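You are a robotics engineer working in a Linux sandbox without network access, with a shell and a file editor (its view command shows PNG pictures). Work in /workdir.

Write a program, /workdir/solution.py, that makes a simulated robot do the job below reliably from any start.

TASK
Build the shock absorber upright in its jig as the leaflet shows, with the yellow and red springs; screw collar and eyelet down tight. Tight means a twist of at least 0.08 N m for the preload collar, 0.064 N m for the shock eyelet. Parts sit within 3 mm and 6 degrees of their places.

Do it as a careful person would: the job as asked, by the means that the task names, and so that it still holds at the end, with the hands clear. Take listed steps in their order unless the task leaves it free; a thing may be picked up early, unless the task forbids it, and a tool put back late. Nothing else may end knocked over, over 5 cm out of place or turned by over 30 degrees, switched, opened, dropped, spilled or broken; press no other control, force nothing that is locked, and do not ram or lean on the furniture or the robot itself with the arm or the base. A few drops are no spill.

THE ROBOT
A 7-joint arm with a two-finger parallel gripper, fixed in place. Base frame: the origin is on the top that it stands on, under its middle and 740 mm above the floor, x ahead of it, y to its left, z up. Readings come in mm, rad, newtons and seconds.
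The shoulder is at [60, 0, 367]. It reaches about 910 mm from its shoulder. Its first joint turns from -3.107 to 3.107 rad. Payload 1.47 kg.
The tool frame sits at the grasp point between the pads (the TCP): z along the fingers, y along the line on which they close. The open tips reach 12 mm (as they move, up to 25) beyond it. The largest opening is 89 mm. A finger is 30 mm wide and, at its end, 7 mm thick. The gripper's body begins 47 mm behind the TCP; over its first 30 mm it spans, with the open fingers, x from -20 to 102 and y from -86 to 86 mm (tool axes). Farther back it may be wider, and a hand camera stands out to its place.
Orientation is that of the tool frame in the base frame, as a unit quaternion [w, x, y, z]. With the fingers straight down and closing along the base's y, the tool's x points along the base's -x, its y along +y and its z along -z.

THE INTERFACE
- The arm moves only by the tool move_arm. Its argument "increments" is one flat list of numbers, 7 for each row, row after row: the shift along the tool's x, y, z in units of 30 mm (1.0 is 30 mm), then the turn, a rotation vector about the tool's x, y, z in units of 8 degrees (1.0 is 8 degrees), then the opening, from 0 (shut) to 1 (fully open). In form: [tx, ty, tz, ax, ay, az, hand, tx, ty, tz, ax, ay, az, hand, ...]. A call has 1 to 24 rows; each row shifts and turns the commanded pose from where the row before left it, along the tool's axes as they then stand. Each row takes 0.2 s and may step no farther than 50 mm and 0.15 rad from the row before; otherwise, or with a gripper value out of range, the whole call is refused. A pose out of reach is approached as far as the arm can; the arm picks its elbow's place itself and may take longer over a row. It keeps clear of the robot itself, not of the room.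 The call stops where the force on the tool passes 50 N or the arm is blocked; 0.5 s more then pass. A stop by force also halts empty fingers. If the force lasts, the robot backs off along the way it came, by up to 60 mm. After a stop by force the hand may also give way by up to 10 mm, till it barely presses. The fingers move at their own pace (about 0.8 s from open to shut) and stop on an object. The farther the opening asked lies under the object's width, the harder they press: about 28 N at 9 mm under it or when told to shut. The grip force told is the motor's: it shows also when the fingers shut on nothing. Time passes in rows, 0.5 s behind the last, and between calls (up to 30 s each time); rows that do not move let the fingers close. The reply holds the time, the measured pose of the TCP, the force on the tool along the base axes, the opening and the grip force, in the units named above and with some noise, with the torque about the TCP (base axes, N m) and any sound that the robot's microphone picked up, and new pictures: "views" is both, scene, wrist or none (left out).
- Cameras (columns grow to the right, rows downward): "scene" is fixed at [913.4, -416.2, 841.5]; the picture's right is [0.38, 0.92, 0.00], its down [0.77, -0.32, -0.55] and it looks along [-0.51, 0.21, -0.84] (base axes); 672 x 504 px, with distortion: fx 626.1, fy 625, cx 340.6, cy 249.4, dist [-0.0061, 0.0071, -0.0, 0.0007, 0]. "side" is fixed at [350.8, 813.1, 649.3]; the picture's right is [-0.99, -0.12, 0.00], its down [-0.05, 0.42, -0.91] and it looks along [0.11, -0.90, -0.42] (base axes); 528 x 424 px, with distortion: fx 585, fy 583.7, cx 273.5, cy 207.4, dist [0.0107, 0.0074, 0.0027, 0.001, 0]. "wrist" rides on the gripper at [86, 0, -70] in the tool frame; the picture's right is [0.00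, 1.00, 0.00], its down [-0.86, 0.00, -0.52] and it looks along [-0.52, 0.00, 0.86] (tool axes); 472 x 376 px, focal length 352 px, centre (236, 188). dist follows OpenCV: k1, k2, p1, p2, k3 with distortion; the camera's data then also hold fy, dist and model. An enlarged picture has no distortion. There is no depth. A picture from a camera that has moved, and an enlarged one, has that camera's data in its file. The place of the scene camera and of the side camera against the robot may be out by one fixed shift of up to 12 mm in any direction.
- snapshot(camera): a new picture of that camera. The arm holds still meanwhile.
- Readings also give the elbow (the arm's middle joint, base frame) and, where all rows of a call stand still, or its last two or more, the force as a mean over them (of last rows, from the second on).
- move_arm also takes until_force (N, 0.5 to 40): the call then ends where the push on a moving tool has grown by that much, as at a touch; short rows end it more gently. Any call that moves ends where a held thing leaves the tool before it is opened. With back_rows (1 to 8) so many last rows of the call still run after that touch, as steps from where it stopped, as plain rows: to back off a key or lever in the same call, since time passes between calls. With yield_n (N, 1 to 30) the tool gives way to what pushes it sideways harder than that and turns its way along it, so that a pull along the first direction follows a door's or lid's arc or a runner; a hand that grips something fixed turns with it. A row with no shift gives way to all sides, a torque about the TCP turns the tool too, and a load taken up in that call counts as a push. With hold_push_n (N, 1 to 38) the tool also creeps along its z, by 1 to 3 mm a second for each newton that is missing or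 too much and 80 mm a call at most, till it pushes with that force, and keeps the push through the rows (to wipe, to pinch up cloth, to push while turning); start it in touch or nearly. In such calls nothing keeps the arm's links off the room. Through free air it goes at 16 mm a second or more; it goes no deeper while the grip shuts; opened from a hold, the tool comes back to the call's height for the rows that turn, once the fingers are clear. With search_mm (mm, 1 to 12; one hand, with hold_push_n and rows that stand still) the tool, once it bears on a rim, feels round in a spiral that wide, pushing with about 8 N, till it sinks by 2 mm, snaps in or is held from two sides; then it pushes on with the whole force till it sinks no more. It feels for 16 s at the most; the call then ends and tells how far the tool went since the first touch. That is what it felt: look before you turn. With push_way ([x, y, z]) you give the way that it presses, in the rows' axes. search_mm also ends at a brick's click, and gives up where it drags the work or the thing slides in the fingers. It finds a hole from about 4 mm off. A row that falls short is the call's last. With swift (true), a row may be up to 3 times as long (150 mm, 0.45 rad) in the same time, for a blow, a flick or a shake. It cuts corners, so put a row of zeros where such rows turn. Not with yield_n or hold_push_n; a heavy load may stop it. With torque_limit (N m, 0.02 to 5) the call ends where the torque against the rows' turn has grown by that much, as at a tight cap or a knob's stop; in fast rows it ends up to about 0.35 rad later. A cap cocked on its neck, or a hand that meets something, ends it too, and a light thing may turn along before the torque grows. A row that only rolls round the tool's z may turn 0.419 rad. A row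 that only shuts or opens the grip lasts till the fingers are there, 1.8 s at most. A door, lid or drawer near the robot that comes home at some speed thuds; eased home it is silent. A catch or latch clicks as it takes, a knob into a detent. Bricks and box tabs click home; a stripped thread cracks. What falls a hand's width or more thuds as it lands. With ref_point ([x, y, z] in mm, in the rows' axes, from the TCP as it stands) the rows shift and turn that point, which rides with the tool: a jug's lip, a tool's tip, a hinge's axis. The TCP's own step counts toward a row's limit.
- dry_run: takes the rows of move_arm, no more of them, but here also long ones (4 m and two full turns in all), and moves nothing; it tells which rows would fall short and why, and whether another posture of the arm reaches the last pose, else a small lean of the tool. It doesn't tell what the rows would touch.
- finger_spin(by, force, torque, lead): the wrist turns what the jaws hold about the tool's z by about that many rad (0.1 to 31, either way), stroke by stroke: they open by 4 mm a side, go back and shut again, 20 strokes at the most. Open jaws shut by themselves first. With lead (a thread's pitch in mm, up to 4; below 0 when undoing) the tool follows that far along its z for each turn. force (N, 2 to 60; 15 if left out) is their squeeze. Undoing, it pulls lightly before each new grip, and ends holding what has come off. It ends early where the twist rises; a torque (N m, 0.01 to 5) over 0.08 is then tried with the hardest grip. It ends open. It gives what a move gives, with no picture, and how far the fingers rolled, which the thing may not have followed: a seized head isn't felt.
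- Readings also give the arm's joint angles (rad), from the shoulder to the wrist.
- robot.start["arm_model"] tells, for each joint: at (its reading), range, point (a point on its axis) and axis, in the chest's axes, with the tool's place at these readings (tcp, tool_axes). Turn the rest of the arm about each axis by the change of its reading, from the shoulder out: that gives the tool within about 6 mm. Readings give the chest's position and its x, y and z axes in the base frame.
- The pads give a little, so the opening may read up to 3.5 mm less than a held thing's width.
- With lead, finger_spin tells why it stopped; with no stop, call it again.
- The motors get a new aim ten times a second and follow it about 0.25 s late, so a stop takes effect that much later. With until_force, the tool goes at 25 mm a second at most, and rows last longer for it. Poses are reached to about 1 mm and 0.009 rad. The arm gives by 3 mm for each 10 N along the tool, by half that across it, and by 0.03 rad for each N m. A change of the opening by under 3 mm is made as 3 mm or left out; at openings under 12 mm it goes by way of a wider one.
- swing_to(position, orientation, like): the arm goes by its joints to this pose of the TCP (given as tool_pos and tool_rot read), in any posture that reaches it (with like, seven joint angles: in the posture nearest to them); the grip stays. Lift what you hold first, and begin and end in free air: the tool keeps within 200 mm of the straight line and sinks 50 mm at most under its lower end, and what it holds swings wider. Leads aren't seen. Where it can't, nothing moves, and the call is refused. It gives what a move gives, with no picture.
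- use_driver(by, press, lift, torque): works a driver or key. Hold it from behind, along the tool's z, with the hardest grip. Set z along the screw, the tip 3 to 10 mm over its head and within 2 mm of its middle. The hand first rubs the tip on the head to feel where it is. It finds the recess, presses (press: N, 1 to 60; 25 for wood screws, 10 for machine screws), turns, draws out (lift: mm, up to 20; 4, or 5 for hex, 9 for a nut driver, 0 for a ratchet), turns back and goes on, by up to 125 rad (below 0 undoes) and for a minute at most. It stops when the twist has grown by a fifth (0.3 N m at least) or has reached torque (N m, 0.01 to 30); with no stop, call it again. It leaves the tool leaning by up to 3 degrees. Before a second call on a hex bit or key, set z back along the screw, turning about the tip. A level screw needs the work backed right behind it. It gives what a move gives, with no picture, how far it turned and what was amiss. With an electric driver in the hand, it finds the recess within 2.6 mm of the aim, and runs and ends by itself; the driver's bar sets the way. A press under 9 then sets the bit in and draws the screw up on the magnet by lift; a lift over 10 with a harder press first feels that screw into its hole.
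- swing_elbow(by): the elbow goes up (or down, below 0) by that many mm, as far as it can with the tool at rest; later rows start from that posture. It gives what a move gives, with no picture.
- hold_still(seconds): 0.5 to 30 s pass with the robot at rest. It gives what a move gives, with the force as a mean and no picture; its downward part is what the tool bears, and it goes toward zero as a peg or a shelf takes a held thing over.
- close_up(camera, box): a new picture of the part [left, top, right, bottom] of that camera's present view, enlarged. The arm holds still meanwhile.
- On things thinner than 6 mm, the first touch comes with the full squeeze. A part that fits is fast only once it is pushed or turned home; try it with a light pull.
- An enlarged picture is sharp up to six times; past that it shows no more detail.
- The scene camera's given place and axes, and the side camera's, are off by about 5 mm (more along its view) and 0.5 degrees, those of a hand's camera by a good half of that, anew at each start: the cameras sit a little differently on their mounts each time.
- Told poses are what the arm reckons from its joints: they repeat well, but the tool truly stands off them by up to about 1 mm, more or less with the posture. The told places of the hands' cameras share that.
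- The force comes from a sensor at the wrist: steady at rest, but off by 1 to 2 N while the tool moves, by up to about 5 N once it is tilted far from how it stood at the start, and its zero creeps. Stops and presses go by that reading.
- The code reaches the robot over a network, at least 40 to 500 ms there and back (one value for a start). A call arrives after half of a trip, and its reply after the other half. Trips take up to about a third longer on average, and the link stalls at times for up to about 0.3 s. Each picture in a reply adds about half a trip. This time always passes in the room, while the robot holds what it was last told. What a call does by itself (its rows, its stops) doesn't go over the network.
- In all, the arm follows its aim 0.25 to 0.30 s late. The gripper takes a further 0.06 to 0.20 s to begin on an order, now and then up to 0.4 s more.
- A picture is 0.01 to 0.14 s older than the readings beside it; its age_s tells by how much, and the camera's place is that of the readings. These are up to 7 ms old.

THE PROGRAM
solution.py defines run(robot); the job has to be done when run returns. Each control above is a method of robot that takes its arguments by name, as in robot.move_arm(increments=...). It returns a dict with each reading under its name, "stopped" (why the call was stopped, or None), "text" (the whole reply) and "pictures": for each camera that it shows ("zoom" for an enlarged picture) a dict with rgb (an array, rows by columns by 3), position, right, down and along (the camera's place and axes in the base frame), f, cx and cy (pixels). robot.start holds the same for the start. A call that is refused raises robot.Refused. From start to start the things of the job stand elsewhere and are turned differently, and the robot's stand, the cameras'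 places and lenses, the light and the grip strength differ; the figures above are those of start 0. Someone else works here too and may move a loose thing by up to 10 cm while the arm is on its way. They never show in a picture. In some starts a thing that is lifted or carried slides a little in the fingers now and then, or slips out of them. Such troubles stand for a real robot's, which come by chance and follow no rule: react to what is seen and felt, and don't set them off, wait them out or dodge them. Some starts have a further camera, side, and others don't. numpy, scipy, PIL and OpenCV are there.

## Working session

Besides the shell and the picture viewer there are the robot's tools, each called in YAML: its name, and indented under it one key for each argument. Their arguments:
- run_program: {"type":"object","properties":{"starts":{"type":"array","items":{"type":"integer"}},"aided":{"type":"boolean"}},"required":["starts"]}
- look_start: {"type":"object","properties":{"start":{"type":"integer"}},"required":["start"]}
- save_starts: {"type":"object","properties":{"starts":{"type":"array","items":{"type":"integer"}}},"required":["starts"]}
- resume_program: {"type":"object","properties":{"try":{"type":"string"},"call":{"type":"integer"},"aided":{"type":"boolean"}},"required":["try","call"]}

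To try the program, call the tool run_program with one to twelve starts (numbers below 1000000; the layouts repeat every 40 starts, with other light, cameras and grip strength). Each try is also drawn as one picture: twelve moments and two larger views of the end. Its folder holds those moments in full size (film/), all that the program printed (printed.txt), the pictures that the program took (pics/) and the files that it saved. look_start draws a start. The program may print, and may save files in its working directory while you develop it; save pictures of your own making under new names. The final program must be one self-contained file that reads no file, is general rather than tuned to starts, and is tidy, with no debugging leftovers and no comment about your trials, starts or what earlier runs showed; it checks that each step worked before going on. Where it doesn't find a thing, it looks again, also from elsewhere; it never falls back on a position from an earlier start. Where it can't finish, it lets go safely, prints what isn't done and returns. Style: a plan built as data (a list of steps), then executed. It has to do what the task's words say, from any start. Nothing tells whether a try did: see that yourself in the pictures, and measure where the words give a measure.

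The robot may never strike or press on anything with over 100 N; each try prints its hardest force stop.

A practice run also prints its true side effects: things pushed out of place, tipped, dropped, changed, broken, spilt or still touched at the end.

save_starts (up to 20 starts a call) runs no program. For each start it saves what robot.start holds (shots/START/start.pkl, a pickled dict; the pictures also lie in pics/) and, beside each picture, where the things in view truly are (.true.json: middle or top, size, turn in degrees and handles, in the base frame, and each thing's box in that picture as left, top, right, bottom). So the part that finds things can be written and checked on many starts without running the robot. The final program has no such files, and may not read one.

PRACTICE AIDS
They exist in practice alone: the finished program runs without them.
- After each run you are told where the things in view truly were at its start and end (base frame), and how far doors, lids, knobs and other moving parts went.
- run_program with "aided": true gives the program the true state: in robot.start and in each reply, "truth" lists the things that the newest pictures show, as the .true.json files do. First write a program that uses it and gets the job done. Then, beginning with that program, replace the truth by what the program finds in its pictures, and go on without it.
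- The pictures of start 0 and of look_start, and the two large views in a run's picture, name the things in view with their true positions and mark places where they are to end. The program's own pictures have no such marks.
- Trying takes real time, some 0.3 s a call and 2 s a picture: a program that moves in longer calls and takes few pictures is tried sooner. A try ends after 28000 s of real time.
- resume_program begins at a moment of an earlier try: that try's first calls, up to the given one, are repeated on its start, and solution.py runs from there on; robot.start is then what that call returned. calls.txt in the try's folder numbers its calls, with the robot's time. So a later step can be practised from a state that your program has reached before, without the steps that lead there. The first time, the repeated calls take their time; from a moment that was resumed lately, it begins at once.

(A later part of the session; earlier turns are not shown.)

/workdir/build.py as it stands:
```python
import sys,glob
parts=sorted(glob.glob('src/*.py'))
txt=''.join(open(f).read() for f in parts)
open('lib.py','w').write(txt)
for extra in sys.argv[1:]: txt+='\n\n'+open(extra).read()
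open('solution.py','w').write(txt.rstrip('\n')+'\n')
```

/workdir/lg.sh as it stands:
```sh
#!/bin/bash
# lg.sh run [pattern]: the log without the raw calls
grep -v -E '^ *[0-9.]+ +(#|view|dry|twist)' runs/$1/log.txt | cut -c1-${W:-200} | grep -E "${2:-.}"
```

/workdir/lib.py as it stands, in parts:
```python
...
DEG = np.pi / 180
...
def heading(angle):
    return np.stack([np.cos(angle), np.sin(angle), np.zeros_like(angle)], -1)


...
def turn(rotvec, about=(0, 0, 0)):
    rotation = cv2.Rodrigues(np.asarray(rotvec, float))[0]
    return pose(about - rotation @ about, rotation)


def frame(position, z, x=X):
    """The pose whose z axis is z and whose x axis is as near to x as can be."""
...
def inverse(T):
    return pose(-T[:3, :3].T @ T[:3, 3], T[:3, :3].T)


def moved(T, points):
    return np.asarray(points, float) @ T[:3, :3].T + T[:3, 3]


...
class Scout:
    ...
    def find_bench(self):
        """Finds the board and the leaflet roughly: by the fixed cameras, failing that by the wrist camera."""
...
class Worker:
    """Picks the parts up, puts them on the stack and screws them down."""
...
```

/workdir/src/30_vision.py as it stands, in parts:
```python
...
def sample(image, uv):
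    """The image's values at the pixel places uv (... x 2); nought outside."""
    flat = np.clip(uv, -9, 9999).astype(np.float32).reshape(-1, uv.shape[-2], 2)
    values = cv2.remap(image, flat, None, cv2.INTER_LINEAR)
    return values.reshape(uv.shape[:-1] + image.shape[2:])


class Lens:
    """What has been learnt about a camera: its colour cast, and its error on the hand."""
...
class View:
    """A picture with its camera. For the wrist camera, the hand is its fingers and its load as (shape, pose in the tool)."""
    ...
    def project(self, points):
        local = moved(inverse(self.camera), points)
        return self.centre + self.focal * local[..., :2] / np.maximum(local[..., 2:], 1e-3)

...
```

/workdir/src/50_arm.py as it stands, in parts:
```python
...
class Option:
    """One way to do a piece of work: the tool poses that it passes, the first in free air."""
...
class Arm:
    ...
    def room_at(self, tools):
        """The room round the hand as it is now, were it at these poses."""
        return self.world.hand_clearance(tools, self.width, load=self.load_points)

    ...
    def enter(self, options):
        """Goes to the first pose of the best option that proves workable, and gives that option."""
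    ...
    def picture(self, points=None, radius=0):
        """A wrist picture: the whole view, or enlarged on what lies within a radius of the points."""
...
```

View /workdir/runs/025_start0/film.png

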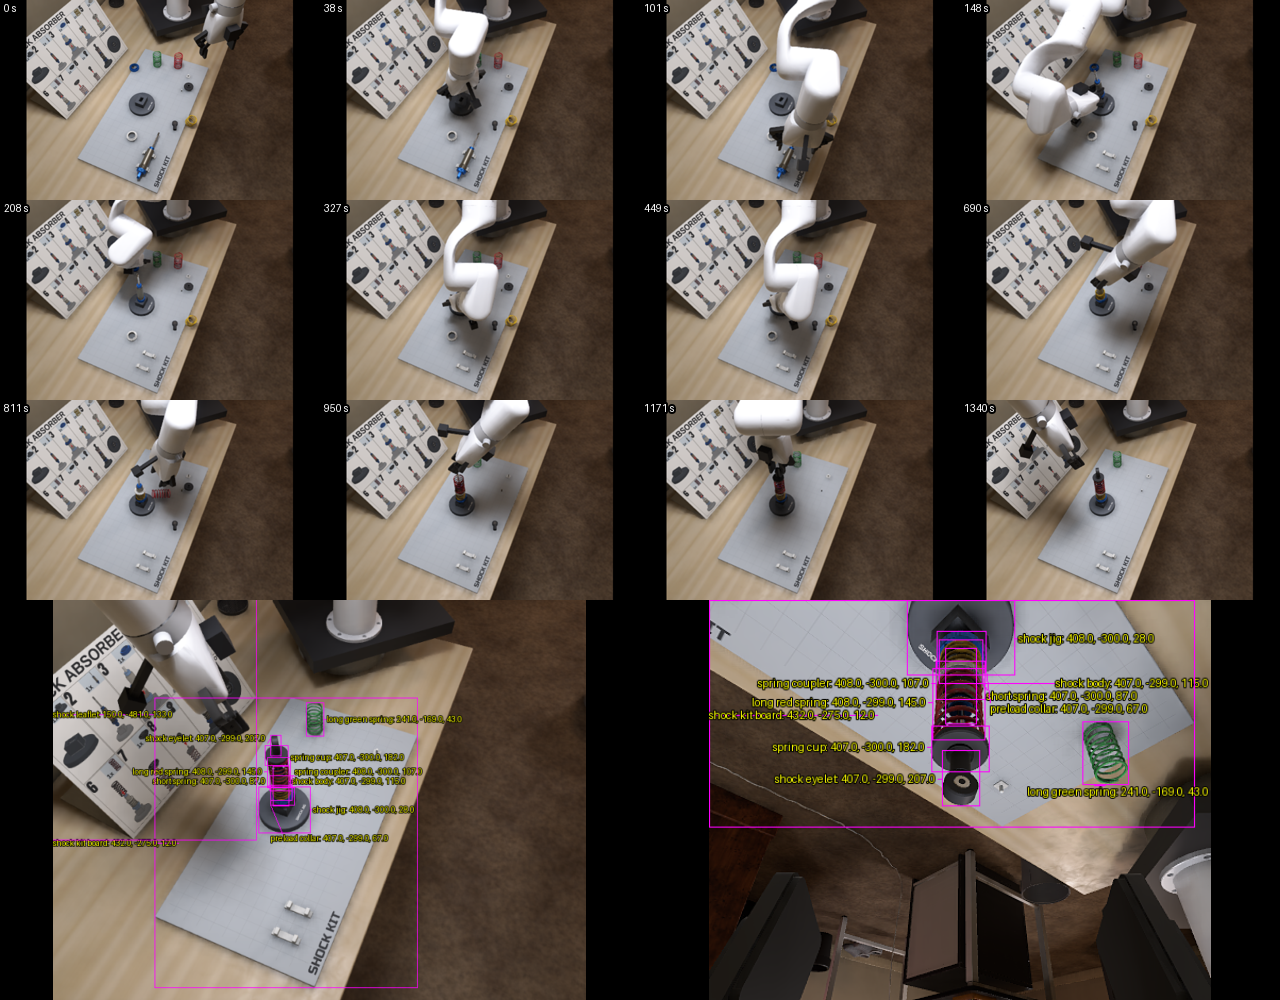

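```bash
cd /workdir; W=170 ./lg.sh 025_start0 | sed -n '/assemble:body/,$p' | grep -v -E '>> (measure_in_hand|confirm|ways_to|measure_base)' | sed -e 's/ax\[/[/; s/, /,/g' | head -150
```

```text
  93.2 >> assemble:body
 101.8  rec body 0.72 [610.5,-348.1,27.0] [-0.707,0.707,0.001] yaw44.7 0.8s  TRUE [611.0,-348.0,26.0] tilt90 yaw-135.0
 101.8  options 11 0.9s
 101.8 >> pick:body
 110.9  entered cost 1.97 of 11 last [620.7,-358.4,41.9] [0.454,-0.454,-0.766] yaw-45.0 x [0.54,-0.54,0.64] [(0.23,50),39.8]
 112.6  fit body 0.67 [610.8,-349.7,27.0] [-0.708,0.706,0.001] yaw44.7 d [0.29,-1.54,-0.0] r [0.0,0.0,0.04]  TRUE [611.0,-348.0,26.0] tilt90 yaw-135.0
 124.3  fit body 0.70 [-22.0,-0.5,1.5] [-0.765,-0.001,-0.644] yaw-11.2 d [-0.41,-0.53,-0.39] r [-0.97,-0.12,-0.6]  TRUE [610.0,-348.0,100.0] tilt91 yaw-126.0
 124.3  best body 0.77 [-23.8,-0.4,4.6] [-0.785,0.001,-0.62] yaw-12.0 0.9s
 124.3 >> put_on:body
 134.2  entered cost 0.37 of 2 last [415.2,-312.6,98.1] [-0.471,0.603,-0.644] yaw-52.0 x [0.4,-0.51,-0.77] []
 142.2  fit jig 0.84 [405.3,-299.4,29.2] [0.001,-0.001,1.0] yaw135.0 d [-0.91,0.85,1.23] r [0.06,0.04,-0.32]  TRUE [407.0,-300.0,28.0] tilt0 yaw135.0
 143.4  fit body 0.58 [-19.7,-0.7,5.2] [-0.721,-0.002,-0.692] yaw-10.9 d [2.36,-0.25,3.69] r [-0.32,-3.77,-0.17]  TRUE [401.0,-295.0,146.0] tilt3 yaw138.0
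 143.4  best body 0.66 [-24.9,-0.3,15.8] [-0.861,0.001,-0.508] yaw-18.3 0.9s
 153.4  fit body 0.67 [-25.1,-0.4,15.6] [-0.86,-0.001,-0.51] yaw-18.1 d [-0.18,-0.09,-0.21] r [0.0,-0.09,0.13]  TRUE [407.0,-302.0,139.0] tilt6 yaw137.0
 153.4  best body 0.69 [-22.8,-0.9,9.9] [-0.808,-0.008,-0.589] yaw-16.3 0.9s
 159.3  fit body 0.68 [-25.1,-0.6,15.6] [-0.855,-0.001,-0.518] yaw-18.1 d [0.0,-0.18,0.07] r [-0.1,-0.55,-0.11]  TRUE [407.0,-302.0,139.0] tilt6 yaw137.0
 159.3  best body 0.70 [-23.4,-0.9,11.3] [-0.815,-0.005,-0.58] yaw-16.5 0.9s
 164.9  fit body 0.69 [-25.2,-0.4,15.6] [-0.846,-0.002,-0.533] yaw-18.3 d [-0.09,0.15,-0.09] r [-0.36,-1.01,-0.17]  TRUE [407.0,-302.0,138.0] tilt6 yaw136.0
 164.9  best body 0.69 [-24.7,-0.6,14.6] [-0.841,-0.003,-0.54] yaw-17.6 0.8s
 184.4  rec body 0.64 [405.9,-301.0,116.9] [-0.002,-0.007,1.0] yaw-45.1 0.1s  TRUE [407.0,-301.0,115.0] tilt0 yaw136.0
 184.4  seating body beside 1.6 above 0.6 lean 0.4
 184.4 >> assemble:collar
 194.4  rec collar 0.86 [219.2,-268.6,15.0] [0.0,-0.005,1.0] yaw-2.4 0.7s  TRUE [220.0,-268.0,15.0] tilt0 yaw-121.0
 194.4  options 8 1.0s
 194.4 >> pick:collar
 202.5  entered cost 1.72 of 8 last [222.8,-270.4,39.2] [-0.53,0.258,-0.808] yaw154.6 x [-0.73,0.35,0.59] [(0.0,-36),57]
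 204.2  fit collar 0.89 [219.4,-267.5,15.0] [0.0,-0.005,1.0] yaw-2.4 d [0.16,1.11,-0.0] r [-0.0,-0.0,-0.0]  TRUE [220.0,-268.0,15.0] tilt0 yaw-121.0
 216.4  fit collar 0.86 [-12.9,-0.4,22.1] [0.592,-0.017,-0.806] yaw151.7 d [-0.63,-0.45,-0.26] r [-0.82,-0.26,-0.6]  TRUE [221.0,-268.0,89.0] tilt2 yaw-122.0
 216.4  best collar 0.89 [-14.2,-0.4,23.2] [0.608,-0.026,-0.793] yaw151.2 0.7s
 216.4 >> put_on:collar
 222.8  entered cost 0.49 of 24 last [408.1,-299.1,98.9] [-0.543,-0.225,-0.809] yaw-158.9 x [-0.75,-0.29,0.59] []
 230.2  fit body 0.78 [405.5,-301.2,116.6] [-0.0,-0.003,1.0] yaw-45.1 d [-0.39,-0.25,-0.23] r [-0.27,0.09,-0.0]  TRUE [407.0,-301.0,115.0] tilt0 yaw136.0
 231.4  fit collar 0.87 [-13.2,-0.2,22.3] [0.608,-0.021,-0.794] yaw151.3 d [-0.26,0.22,0.15] r [-0.17,-1.15,-0.13]  TRUE [406.0,-301.0,226.0] tilt1 yaw-74.0
 231.4  best collar 0.90 [-14.6,-0.2,23.4] [0.63,-0.021,-0.777] yaw150.8 0.7s
 268.9  rec collar 0.87 [406.0,-301.0,74.0] [-0.001,0.005,1.0] yaw44.9 1.0s  TRUE [406.0,-300.0,73.0] tilt0 yaw-77.0
 268.9  seating collar beside 0.5 above -0.2 lean 0.4
 268.9 >> tighten:collar
 272.1  options 84 2.4s
 277.6  entered cost 0.28 of 84 last [416.7,-301.0,83.5] [-0.669,0.004,-0.743] yaw-0.0 x [0.74,-0.0,-0.67] [120]
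 559.2  rec collar 0.87 [407.3,-300.7,68.3] [-0.0,0.009,1.0] yaw44.9 0.9s  TRUE [407.0,-300.0,67.0] tilt0 yaw-78.0
 559.2  seating collar beside 1.8 above -5.9 lean 0.7
 559.2 >> assemble:yellow spring
 572.8  rec yellow spring 0.98 [549.3,-159.7,22.1] [0.198,0.189,0.962] yaw121.5 2.3s  TRUE [549.0,-159.0,22.0] tilt16 yaw127.0
 572.8  options 8 0.6s
 572.8 >> pick:yellow spring
 580.8  entered cost 0.47 of 8 last [549.3,-162.7,43.5] [0.103,0.293,-0.95] yaw56.8 x [0.52,0.8,0.3] [(0.0,-33),52]
 582.5  fit yellow spring 1.00 [549.3,-158.9,22.1] [0.197,0.189,0.962] yaw121.5 d [-0.01,0.81,0.0] r [-0.01,-0.01,0.0]  TRUE [549.0,-159.0,22.0] tilt16 yaw127
 594.8  fit yellow spring 0.97 [-3.7,-0.3,20.5] [0.535,0.004,-0.845] yaw-65.9 d [-0.17,-0.3,-0.18] r [0.33,0.76,0.25]  TRUE [549.0,-159.0,97.0] tilt16 yaw128.
 594.8  best yellow spring 0.97 [-3.8,-0.3,20.6] [0.537,0.005,-0.844] yaw-64.9 0.8s
 594.8 >> put_on:yellow spring
 600.7  entered cost 0.25 of 24 last [399.9,-306.7,106.5] [0.395,0.363,-0.844] yaw42.8 x [0.62,0.57,0.54] []
 608.0  fit body 0.83 [407.2,-299.9,116.4] [0.003,0.001,1.0] yaw-45.1 d [1.64,1.37,-0.22] r [-0.19,0.16,0.0]  TRUE [407.0,-300.0,115.0] tilt0 yaw132.0
 609.3  fit yellow spring 0.99 [-3.6,-0.4,20.6] [0.527,0.002,-0.85] yaw-65.9 d [0.09,-0.1,0.08] r [-0.03,0.55,-0.1]  TRUE [408.0,-300.0,236.0] tilt2 yaw112.0
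 609.3  best yellow spring 0.99 [-3.6,-0.4,20.6] [0.528,-0.0,-0.849] yaw-66.4 0.8s
 645.7  rec yellow spring 0.99 [407.1,-301.4,88.2] [-0.011,-0.002,1.0] yaw115.8 2.4s  TRUE [408.0,-301.0,87.0] tilt0 yaw113.0
 645.7  seating yellow spring beside 1.5 above 0.2 lean 0.8
 645.7 >> assemble:coupler
 656.4  rec coupler 0.81 [520.4,-379.6,15.6] [0.004,0.002,1.0] yaw0.0 0.8s  TRUE [521.0,-379.0,15.0] tilt0 yaw79.0
 656.4  options 8 0.6s
 656.4 >> pick:coupler
 666.4  entered cost 1.32 of 8 last [521.8,-377.3,40.6] [-0.282,-0.47,-0.837] yaw-120.7 x [-0.43,-0.72,0.55] [(0.0,-33),53.8]
 668.1  fit coupler 0.84 [519.8,-380.1,15.6] [0.003,0.002,1.0] yaw0.0 d [-0.64,-0.58,0.0] r [0.01,-0.0,-0.0]  TRUE [521.0,-379.0,15.0] tilt0 yaw79.0
 679.6  fit coupler 0.76 [-12.1,-0.3,21.6] [0.557,-0.011,-0.83] yaw-116.4 d [-0.27,-0.26,-0.14] r [-0.44,-0.76,-0.29]  TRUE [521.0,-379.0,90.0] tilt1 yaw78.0
 679.6  best coupler 0.77 [-13.9,-0.3,23.0] [0.574,-0.011,-0.819] yaw-116.3 0.6s
 679.6 >> put_on:coupler
 685.1  entered cost 0.71 of 24 last [408.3,-298.1,132.1] [-0.394,-0.397,-0.829] yaw-136.0 x [-0.6,-0.58,0.56] []
 692.3  fit body 0.82 [406.5,-301.1,116.3] [-0.004,-0.004,1.0] yaw-45.1 d [-0.71,-1.21,-0.17] r [0.27,-0.41,0.0]  TRUE [408.0,-300.0,115.0] tilt0 yaw132.0
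 693.6  fit coupler 0.80 [-11.9,0.1,21.9] [0.543,-0.007,-0.84] yaw-116.6 d [0.2,0.35,0.28] r [0.21,0.98,0.13]  TRUE [406.0,-300.0,226.0] tilt0 yaw63.0
 693.6  best coupler 0.80 [-12.1,0.1,22.1] [0.546,-0.001,-0.838] yaw-116.4 0.6s
 726.4  rec coupler 0.80 [407.4,-300.5,107.9] [-0.001,0.0,-1.0] yaw-0.0 1.1s  TRUE [408.0,-300.0,107.0] tilt0 yaw62.0
 726.4  seating coupler beside 1.0 above -0.3 lean 0.4
 726.4 >> assemble:red spring
 737.9  rec red spring 0.95 [282.3,-91.1,43.3] [-0.0,-0.004,1.0] yaw164.1 3.1s  TRUE [282.0,-91.0,43.0] tilt0 yaw162.0
 737.9  options 8 0.5s
 737.9 >> pick:red spring
 748.6  entered cost 1.11 of 8 last [288.4,-85.7,80.9] [-0.402,-0.364,-0.84] yaw-137.6 x [-0.62,-0.57,0.54] [(0.0,-33),52]
 750.3  fit red spring 0.97 [281.9,-91.2,43.3] [0.001,-0.003,1.0] yaw164.1 d [-0.43,-0.17,0.0] r [-0.03,0.06,-0.0]  TRUE [282.0,-91.0,43.0] tilt0 yaw162.0
 761.9  fit red spring 0.93 [-14.0,-0.4,35.4] [0.547,0.002,-0.837] yaw62.5 d [-0.02,-0.41,-0.1] r [0.13,-0.02,-0.03]  TRUE [283.0,-91.0,118.0] tilt1 yaw162.0
 761.9  best red spring 0.93 [-13.5,-0.4,34.7] [0.552,-0.001,-0.834] yaw62.3 1.0s
 761.9 >> put_on:red spring
 767.1 !! put_on the red spring slipped out of the fingers
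 767.1 !! assemble the red spring slipped out of the fingers
 767.1 >> recover:
 771.6 >> survey:
 796.1  rec jig 0.57 [407.0,-299.9,29.2] [0.001,-0.001,1.0] yaw135.6 0.5s  TRUE [407.0,-300.0,28.0] tilt0 yaw135.0
 796.1  rec green spring 0.99 [240.0,-169.2,43.3] [-0.008,-0.01,1.0] yaw126.7 3.2s  TRUE [241.0,-170.0,43.0] tilt0 yaw135.0
 796.1  rec red spring 0.75 [401.5,-217.3,31.4] [-0.206,-0.961,0.185] yaw165.7 4.7s  TRUE [402.0,-218.0,32.0] tilt101 yaw167.0
 796.1  rec cup 0.78 [401.5,-97.2,14.8] [0.015,0.072,0.997] yaw3.0 0.7s  TRUE [402.0,-97.0,15.0] tilt0 yaw169.0
 796.1  rec eyelet 0.81 [539.2,-219.6,15.4] [-0.894,0.426,-0.136] yaw65.0 1.1s  TRUE [540.0,-220.0,14.0] tilt94 yaw-114.0
 796.1 >> assemble:red spring
 819.5  rec red spring 0.96 [401.1,-218.5,32.8] [0.195,0.962,-0.193] yaw168.5 4.1s  TRUE [402.0,-218.0,32.0] tilt101 yaw167.0
 819.5  options 3 0.6s
 819.5 >> pick:red spring
 831.5  entered cost 2.46 of 3 last [407.0,-189.4,37.8] [-0.165,-0.814,-0.558] yaw-101.5 x [-0.11,-0.55,0.83] [(0.7,45),52]
 833.2  fit red spring 0.95 [402.5,-219.2,32.8] [0.196,0.962,-0.192] yaw168.5 d [1.34,-0.72,0.01] r [0.06,-0.01,-0.02]  TRUE [402.0,-218.0,32.0] tilt101 yaw16
 845.3  fit red spring 0.94 [12.4,-0.6,27.3] [-0.704,-0.003,-0.711] yaw89.6 d [-0.14,-0.68,-0.65] r [-0.22,-0.05,-0.3]  TRUE [402.0,-217.0,107.0] tilt101 yaw1
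 845.3  best red spring 0.94 [12.7,-0.6,27.0] [-0.703,-0.003,-0.711] yaw87.8 0.9s
 845.3 >> put_on:red spring
 848.9    REFUSED swing_to it found no way there; nothing moved
 850.6    REFUSED swing_to it found no way there; nothing moved
 854.6    REFUSED swing_to it found no way there; nothing moved
 854.6    REFUSED swing_to it found no way there; nothing moved
 854.6    REFUSED swing_to it found no way there; nothing moved
 854.6    REFUSED swing_to it found no way there; nothing moved
 854.6    REFUSED swing_to it found no way there; nothing moved
 854.6    REFUSED swing_to it found no way there; nothing moved
 854.6    REFUSED swing_to it found no way there; nothing moved
 854.6    REFUSED swing_to it found no way there; nothing moved
 854.6    REFUSED swing_to it found no way there; nothing moved
 854.6    REFUSED swing_to it found no way there; nothing moved
 854.6    REFUSED swing_to it found no way there; nothing moved
 854.6    REFUSED swing_to it found no way there; nothing moved
 854.6    REFUSED swing_to it found no way there; nothing moved
 854.6    REFUSED swing_to it found no way there; nothing moved
 854.6    REFUSED swing_to it found no way there; nothing moved
 854.6    REFUSED swing_to it found no way there; nothing moved
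 854.6    REFUSED swing_to it found no way there; nothing moved
 854.6    REFUSED swing_to it found no way there; nothing moved
 870.5  entered cost 0.39 of 24 last [400.1,-308.6,173.4] [0.504,0.497,-0.706] yaw-135.0 x [-0.5,-0.5,-0.71] []
 877.7  fit body 0.68 [408.0,-299.7,116.4] [-0.007,-0.002,1.0] yaw-44.5 d [-0.28,1.8,0.19] r [-0.1,-0.17,-0.0]  TRUE [407.0,-300.0,115.0] tilt0 yaw136.0
 878.9  fit red spring 0.63 [13.2,0.2,26.8] [-0.687,-0.007,-0.727] yaw90.4 d [0.76,0.82,-0.5] r [0.52,-1.35,0.89]  TRUE [407.0,-299.0,254.0] tilt0 yaw144.0
 878.9  best red spring 0.64 [15.5,0.8,24.8] [-0.681,-0.011,-0.732] yaw100.6 1.1s
 906.6  rec red spring 0.96 [408.1,-300.1,146.7] [0.003,0.002,1.0] yaw148.0 3.5s  TRUE [408.0,-300.0,145.0] tilt0 yaw145.0
 906.6  seating red spring beside 0.5 above 0.2 lean 0.6
 906.6 >> assemble:cup
 922.2  rec cup 0.82 [401.8,-97.9,15.3] [0.012,0.039,0.999] yaw-0.1 0.6s  TRUE [402.0,-97.0,15.0] tilt0 yaw169.0
 922.2  options 8 0.6s
 922.2 >> pick:cup
 928.9  entered cost 0.92 of 8 last [402.8,-94.4,40.7] [-0.169,-0.553,-0.816] yaw-107.0 x [-0.24,-0.78,0.58] [(0.0,-33),53.8]
 930.6  fit cup 0.94 [401.9,-98.8,15.3] [0.012,0.039,0.999] yaw-0.1 d [0.16,-0.95,0.0] r [0.0,0.0,-0.0]  TRUE [402.0,-97.0,15.0] tilt0 yaw169.0
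 942.2  fit cup 0.90 [-11.3,-0.1,22.7] [0.581,-0.005,-0.814] yaw-104.1 d [-0.23,-0.17,-0.18] r [-0.13,-2.54,-0.08]  TRUE [401.0,-98.0,90.0] tilt0 yaw169.0
 942.2  best cup 0.91 [-11.5,-0.2,22.9] [0.585,-0.019,-0.811] yaw-104.6 0.6s
 942.2 >> put_on:cup
 949.7  entered cost 0.48 of 24 last [409.2,-296.4,207.5] [-0.293,-0.496,-0.817] yaw-121.8 x [-0.43,-0.7,0.58] []
 956.9  fit body 0.78 [407.2,-300.9,116.4] [-0.013,-0.012,1.0] yaw-44.5 d [-0.81,-1.14,-0.01] r [0.59,-0.33,0.0]  TRUE [407.0,-300.0,115.0] tilt0 yaw135.0
 958.2  fit cup 0.89 [-11.5,-0.4,22.6] [0.564,-0.011,-0.826] yaw-104.5 d [-0.18,-0.23,-0.09] r [-0.3,1.16,-0.21]  TRUE [406.0,-301.0,226.0] tilt1 yaw160.0
 958.2  best cup 0.92 [-15.1,-0.3,25.2] [0.63,-0.014,-0.777] yaw-103.8 0.6s
 982.5  rec cup 0.70 [407.2,-300.3,182.4] [-0.013,-0.013,1.0] yaw-0.0 1.3s  TRUE [408.0,-300.0,182.0] tilt0 yaw161.0
 982.5  seating cup beside 1.7 above -1.1 lean 0.0
 982.5 >> assemble:eyelet
 993.8  rec eyelet 0.92 [539.7,-220.2,15.1] [-0.91,0.403,-0.096] yaw-113.9 1.0s  TRUE [540.0,-220.0,14.0] tilt94 yaw-114.0
 993.8  options 1 0.1s
 993.8 >> pick:eyelet
1005.8  entered cost 1.62 of 1 last [523.9,-213.5,39.8] [0.655,-0.283,-0.701] yaw-24.4 x [0.64,-0.29,0.71] [(0.0,50),37]
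1007.6  fit eyelet 0.92 [540.7,-220.8,15.1] [-0.91,0.403,-0.096] yaw-113.9 d [1.01,-0.52,-0.0] r [-0.0,-0.0,-0.01]  TRUE [540.0,-220.0,14.0] tilt94 yaw-114.0
1019.1  fit eyelet 0.90 [-5.5,-0.4,29.0] [-0.781,-0.001,-0.625] yaw90.2 d [-0.28,-0.39,-0.2] r [0.32,1.28,-0.02]  TRUE [541.0,-219.0,90.0] tilt94 yaw-114.0
1019.1  best eyelet 0.90 [-5.5,-0.4,29.1] [-0.786,-0.002,-0.618] yaw90.6 0.5s
1019.1 >> put_on:eyelet
1031.0  entered cost 0.31 of 2 last [424.1,-283.9,227.2] [-0.536,-0.551,-0.639] yaw45.8 x [0.45,0.46,-0.77] []
1038.3  fit body 0.76 [408.0,-300.6,116.4] [-0.017,-0.007,1.0] yaw-44.5 d [0.86,0.28,-0.01] r [-0.33,-0.23,-0.0]  TRUE [407.0,-300.0,115.0] tilt0 yaw135.0
```

```bash
cd /workdir; W=170 ./lg.sh 025_start0 | sed -n '/1038.3/,$p' | grep -v -E '>> (measure_in_hand|confirm|ways_to|measure_base)' | sed -e 's/ax\[/[/; s/, /,/g' | head -40; for r in 025_start0 025_start7; do awk '/>> tighten/{print ""; print $0} /twist/{printf "%s ", $3}' runs/$r/log.txt; done; ls tmp | head -80
```

```text
1038.3  fit body 0.76 [408.0,-300.6,116.4] [-0.017,-0.007,1.0] yaw-44.5 d [0.86,0.28,-0.01] r [-0.33,-0.23,-0.0]  TRUE [407.0,-300.0,115.0] tilt0 yaw135.0
1039.6  fit eyelet 0.88 [-5.3,-0.2,29.1] [-0.789,-0.001,-0.614] yaw90.3 d [0.11,0.21,0.15] r [0.23,0.82,0.17]  TRUE [407.0,-301.0,237.0] tilt2 yaw-47.0
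1039.6  best eyelet 0.87 [-6.5,-0.2,30.8] [-0.815,-0.004,-0.579] yaw91.0 0.5s
1062.0  rec eyelet 0.85 [407.1,-300.9,213.8] [0.002,-0.001,1.0] yaw-47.0 1.3s  TRUE [408.0,-301.0,212.0] tilt0 yaw-46.0
1062.0  seating eyelet beside 0.8 above -0.2 lean 1.1
1062.0 >> tighten:eyelet
1066.0  options 6 0.1s
1073.8  entered cost 1.57 of 6 last [406.8,-301.0,236.4] [0.017,0.007,-1.0] yaw-47.1 x [0.68,-0.73,0.01] [180]
1336.9  rec eyelet 0.82 [406.7,-299.9,208.5] [0.001,-0.008,1.0] yaw-13.0 1.3s  TRUE [407.0,-299.0,207.0] tilt0 yaw-12.0
1336.9  seating eyelet beside 1.3 above -5.4 lean 1.0
1339.9 END real 1038 cpu 120

 268.9 >> tighten:collar
-0.012 -0.012 -0.000 0.020 -0.012 0.021 -0.011 -0.011 -0.000 0.014 0.047 -0.000 0.027 0.011 -0.012 -0.009 0.004 0.020 0.024 0.045 0.004 0.009 0.020 0.004 -0.008 0.032 0.031 0.030 0.039 -0.013 0.017 0.012 0.046 0.019 0.029 0.047 -0.023 0.011 -0.012 0.001 0.040 0.030 0.039 0.046 0.045 0.030 0.076 -0.035 -0.018 0.001 -0.013 -0.002 0.016 0.023 0.025 -0.008 0.019 -0.057 0.005 0.021 0.005 0.038 0.046 0.008 0.024 -0.004 0.035 0.050 0.039 0.028 0.027 0.051 -0.014 -0.040 -0.026 -0.009 -0.035 0.011 0.040 0.028 -0.036 -0.026 -0.005 -0.004 0.023 0.023 0.028 0.042 0.036 0.054 0.035 -0.047 -0.024 -0.004 0.014 0.003 0.020 0.027 0.037 0.058 0.049 0.054 0.051 0.045 0.030 0.035 -0.048 -0.025 -0.023 -0.016 0.005 0.014 0.030 0.034 0.025 0.044 0.016 -0.014 -0.038 -0.032 0.010 0.032 0.026 0.060 0.062 0.094 0.111 0.140 -0.049 0.118 0.092 0.412 
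1062.0 >> tighten:eyelet
0.029 0.029 0.038 0.037 0.019 0.029 0.038 0.038 0.031 0.052 0.042 0.030 0.032 0.052 0.027 0.039 0.050 0.041 0.041 0.051 0.041 0.029 0.021 0.041 0.031 0.040 0.041 0.021 0.029 0.028 0.031 0.033 0.030 0.029 0.021 0.028 0.039 0.020 0.011 0.039 0.039 0.033 0.019 0.021 0.021 0.031 0.030 0.029 0.021 0.028 0.018 0.009 0.041 0.039 0.019 0.020 0.018 0.029 0.031 0.040 0.040 0.040 0.040 0.028 0.019 0.032 0.020 0.031 0.041 0.053 0.018 0.028 0.069 0.051 0.078 0.070 0.061 0.081 0.081 0.089 0.068 0.101 0.081 0.091 0.098 0.088 0.138 0.129 0.108 0.118 0.118 0.160 0.148 0.158 0.187 
 200.6 >> tighten:collar
-0.085 -0.152 -0.164 -0.099 -0.022 0.008 0.063 0.063 -0.017 -0.029 -0.126 -0.131 -0.199 -0.053 0.052 0.039 -0.044 -0.155 -0.209 -0.155 -0.057 0.041 -0.038 -0.076 -0.162 -0.152 -0.110 -0.121 -0.030 0.030 0.012 -0.035 -0.109 -0.158 -0.170 -0.116 -0.065 -0.036 0.010 -0.048 -0.106 -0.180 -0.193 -0.167 -0.176 -0.161 -0.144 -0.131 -0.122 -0.101 -0.100 -0.061 0.041 0.007 -0.049 -0.135 -0.154 -0.186 -0.145 -0.055 0.052 -0.002 -0.092 -0.207 -0.225 -0.165 -0.039 0.009 0.058 0.013 -0.038 -0.119 -0.178 -0.186 -0.111 -0.086 -0.135 -0.034 0.031 0.015 -0.083 -0.169 -0.189 -0.183 -0.139 -0.063 0.052 0.003 -0.107 -0.204 -0.162 -0.151 -0.078 0.030 -0.000 -0.120 -0.138 -0.153 -0.166 -0.071 0.031 -0.039 -0.085 -0.175 -0.158 -0.144 0.038 -0.003 0.046 0.101 0.162 0.072 0.518 F.pkl
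a.py
b.py
c.py
c0.txt
c1.txt
d.py
d1.txt
d2.txt
dims.py
e.py
f.py
g.py
gt.pkl
h.py
i.py
m.png
m0.png
m1.png
m2.png
m3.png
```

```bash
cd /workdir; ls pics start0/pics; ls runs | head -30; ls runs/001*/ runs/001*/pics | head -40
```

```text
pics:

start0/pics:
000_scene.json
000_scene.png
000_side.json
000_side.png
000_wrist.json
000_wrist.png
003_start5
004_start7
005_start7
006_start7
007_start7
008_start7
009_start7
010_start7
011_start7
012_start7
013_start7
014_start7
015_start7
016_start7
017_start7
018_start7
019_start7
020_start47
020_start7
021_start16
021_start3
022_start40
022_start41
022_start48
022_start49
022_start52
022_start53
022_start60
022_start66
022_start67ls: cannot access 'runs/001*/': No such file or directory
ls: cannot access 'runs/001*/pics': No such file or directory
```

```bash
cd /workdir; cat > dev/leaf.py <<'E'
def run(robot):
    w=Worker(robot); w.scout.find_bench()
    L=w.world.poses['leaflet']@turn([-27*DEG,0,0])
    for k,(x,z) in enumerate(((-100,80),(100,80),(-100,210),(100,210))):
        p=moved(L,[x,0,z]); n=-L[:3,1]
        eye=p+300*n
        opts=[Option(0,[frame(eye,-n,heading(r))@inverse(w.arm.mount)]) for r in np.arange(0,360,30)*DEG]
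        opts=[o for o,s in zip(opts,w.arm.room_at([o.path[0] for o in opts])) if s>20]
        try: w.arm.enter(opts)
        except Trouble as e: print(e); continue
        ims=[]
        for dx in (-50,50):
            v=w.arm.picture(moved(L,[x+dx,0,z]),70)
            xs=np.arange(x+dx-60,x+dx+60,0.3); zs=np.arange(z+75,z-75,-0.3)
            P=np.dstack([*np.meshgrid(xs,zs)]); P=np.dstack([P[...,0],0*P[...,0],P[...,1]])
            ims.append(sample(v.rgb,v.project(moved(L,P))))
        cv2.imwrite('leaf%d.png'%k,np.hstack(ims)[:,:,::-1])
E
python3 build.py dev/leaf.py
```

```text
(no output)
```

run_program:
  starts: [0]
  aided: true

```text
start 0: the program ran to its end; ended at 4 s after 2 calls; force stops 0; side effects: none; picture: runs/026_start0/film.png
truly, at the start (base frame, mm): shock body middle [611.0, -348.0, 26.0], turned -135.0 degrees; short spring middle [549.0, -159.0, 22.0], turned 127.0 degrees; spring coupler middle [521.0, -379.0, 15.0], turned 79.0 degrees; long red spring middle [282.0, -91.0, 43.0], turned 162.0 degrees; spring cup middle [402.0, -98.0, 15.0], turned 169.0 degrees; preload collar middle [220.0, -268.0, 15.0], turned -121.0 degrees; shock eyelet middle [540.0, -220.0, 14.0], turned -114.0 degrees; long green spring middle [240.0, -170.0, 43.0], turned 135.0 degrees; shock kit board middle [431.0, -276.0, 12.0], turned 135.0 degrees; shock jig middle [407.0, -300.0, 28.0], turned 135.0 degrees
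truly, at the end (base frame, mm): shock body middle [611.0, -348.0, 26.0], turned -135.0 degrees; short spring middle [549.0, -159.0, 22.0], turned 127.0 degrees; spring coupler middle [521.0, -379.0, 15.0], turned 79.0 degrees; long red spring middle [282.0, -91.0, 43.0], turned 162.0 degrees; spring cup middle [402.0, -98.0, 15.0], turned 169.0 degrees; preload collar middle [220.0, -268.0, 15.0], turned -121.0 degrees; shock eyelet middle [540.0, -220.0, 14.0], turned -114.0 degrees; long green spring middle [240.0, -170.0, 43.0], turned 135.0 degrees; shock kit board middle [431.0, -276.0, 12.0], turned 135.0 degrees; shock jig middle [407.0, -300.0, 28.0], turned 135.0 degrees
the arm finds no way to get there
the arm finds no way to get there
the arm finds no way to get there
the arm finds no way to get there
```

```bash
cd /workdir; cat > dev/leaf.py <<'E'
def run(robot):
    w=Worker(robot); w.scout.find_bench()
    L=w.world.poses['leaflet']@turn([-27*DEG,0,0])
    v0=w.scout.fixed_views[0]
    rows=[]
    for z in (222,74):
        ims=[]
        for x in (-140,0,140):
            u=v0.project(moved(L,[x,0,z])); h=np.array([84,63]); u=np.clip(u,h,v0.size-h)
            v=View(robot.close_up(camera='scene',box=[float(a) for a in (*(u-h),*(u+h))])['pictures']['zoom'],Lens())
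            xs=np.arange(x-70,x+70,0.28); zs=np.arange(z+74,z-74,-0.28)
            P=np.dstack([*np.meshgrid(xs,zs)]); P=np.dstack([P[...,0],0*P[...,0],P[...,1]])
            ims.append(sample(v.rgb,v.project(moved(L,P))))
        rows.append(np.hstack(ims))
    cv2.imwrite('leaf.png',np.vstack(rows)[:,:,::-1])
E
python3 build.py dev/leaf.py
```

```text
(no output)
```

run_program:
  starts: [5]
  aided: true

```text
start 5: the program ran to its end; ended at 7 s after 8 calls; force stops 0; side effects: none; picture: runs/027_start5/film.png
truly, at the start (base frame, mm): shock body middle [578.0, 186.0, 26.0], turned -90.0 degrees; short spring middle [608.0, -30.0, 26.0], turned 171.0 degrees; spring coupler middle [535.0, 121.0, 15.0], turned 131.0 degrees; long red spring middle [199.0, 145.0, 43.0], turned -45.0 degrees; spring cup middle [487.0, -38.0, 15.0], turned 153.0 degrees; preload collar middle [230.0, 210.0, 15.0], turned -158.0 degrees; shock eyelet middle [343.0, 252.0, 14.0], turned 65.0 degrees; shock leaflet middle [376.0, -229.0, 133.0], turned 171.0 degrees; shock jig middle [400.0, 75.0, 28.0], turned 180.0 degrees; shock kit board middle [400.0, 110.0, 12.0], turned 180.0 degrees; long green spring middle [190.0, 50.0, 43.0], turned 180.0 degrees
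truly, at the end (base frame, mm): shock body middle [578.0, 186.0, 26.0], turned -90.0 degrees; short spring middle [608.0, -30.0, 26.0], turned 171.0 degrees; spring coupler middle [535.0, 121.0, 15.0], turned 131.0 degrees; long red spring middle [199.0, 145.0, 43.0], turned -45.0 degrees; spring cup middle [487.0, -38.0, 15.0], turned 153.0 degrees; preload collar middle [230.0, 210.0, 15.0], turned -158.0 degrees; shock eyelet middle [343.0, 252.0, 14.0], turned 65.0 degrees; shock leaflet middle [376.0, -229.0, 133.0], turned 171.0 degrees; shock jig middle [400.0, 75.0, 28.0], turned 180.0 degrees; shock kit board middle [400.0, 110.0, 12.0], turned 180.0 degrees; long green spring middle [190.0, 50.0, 43.0], turned 180.0 degrees
```

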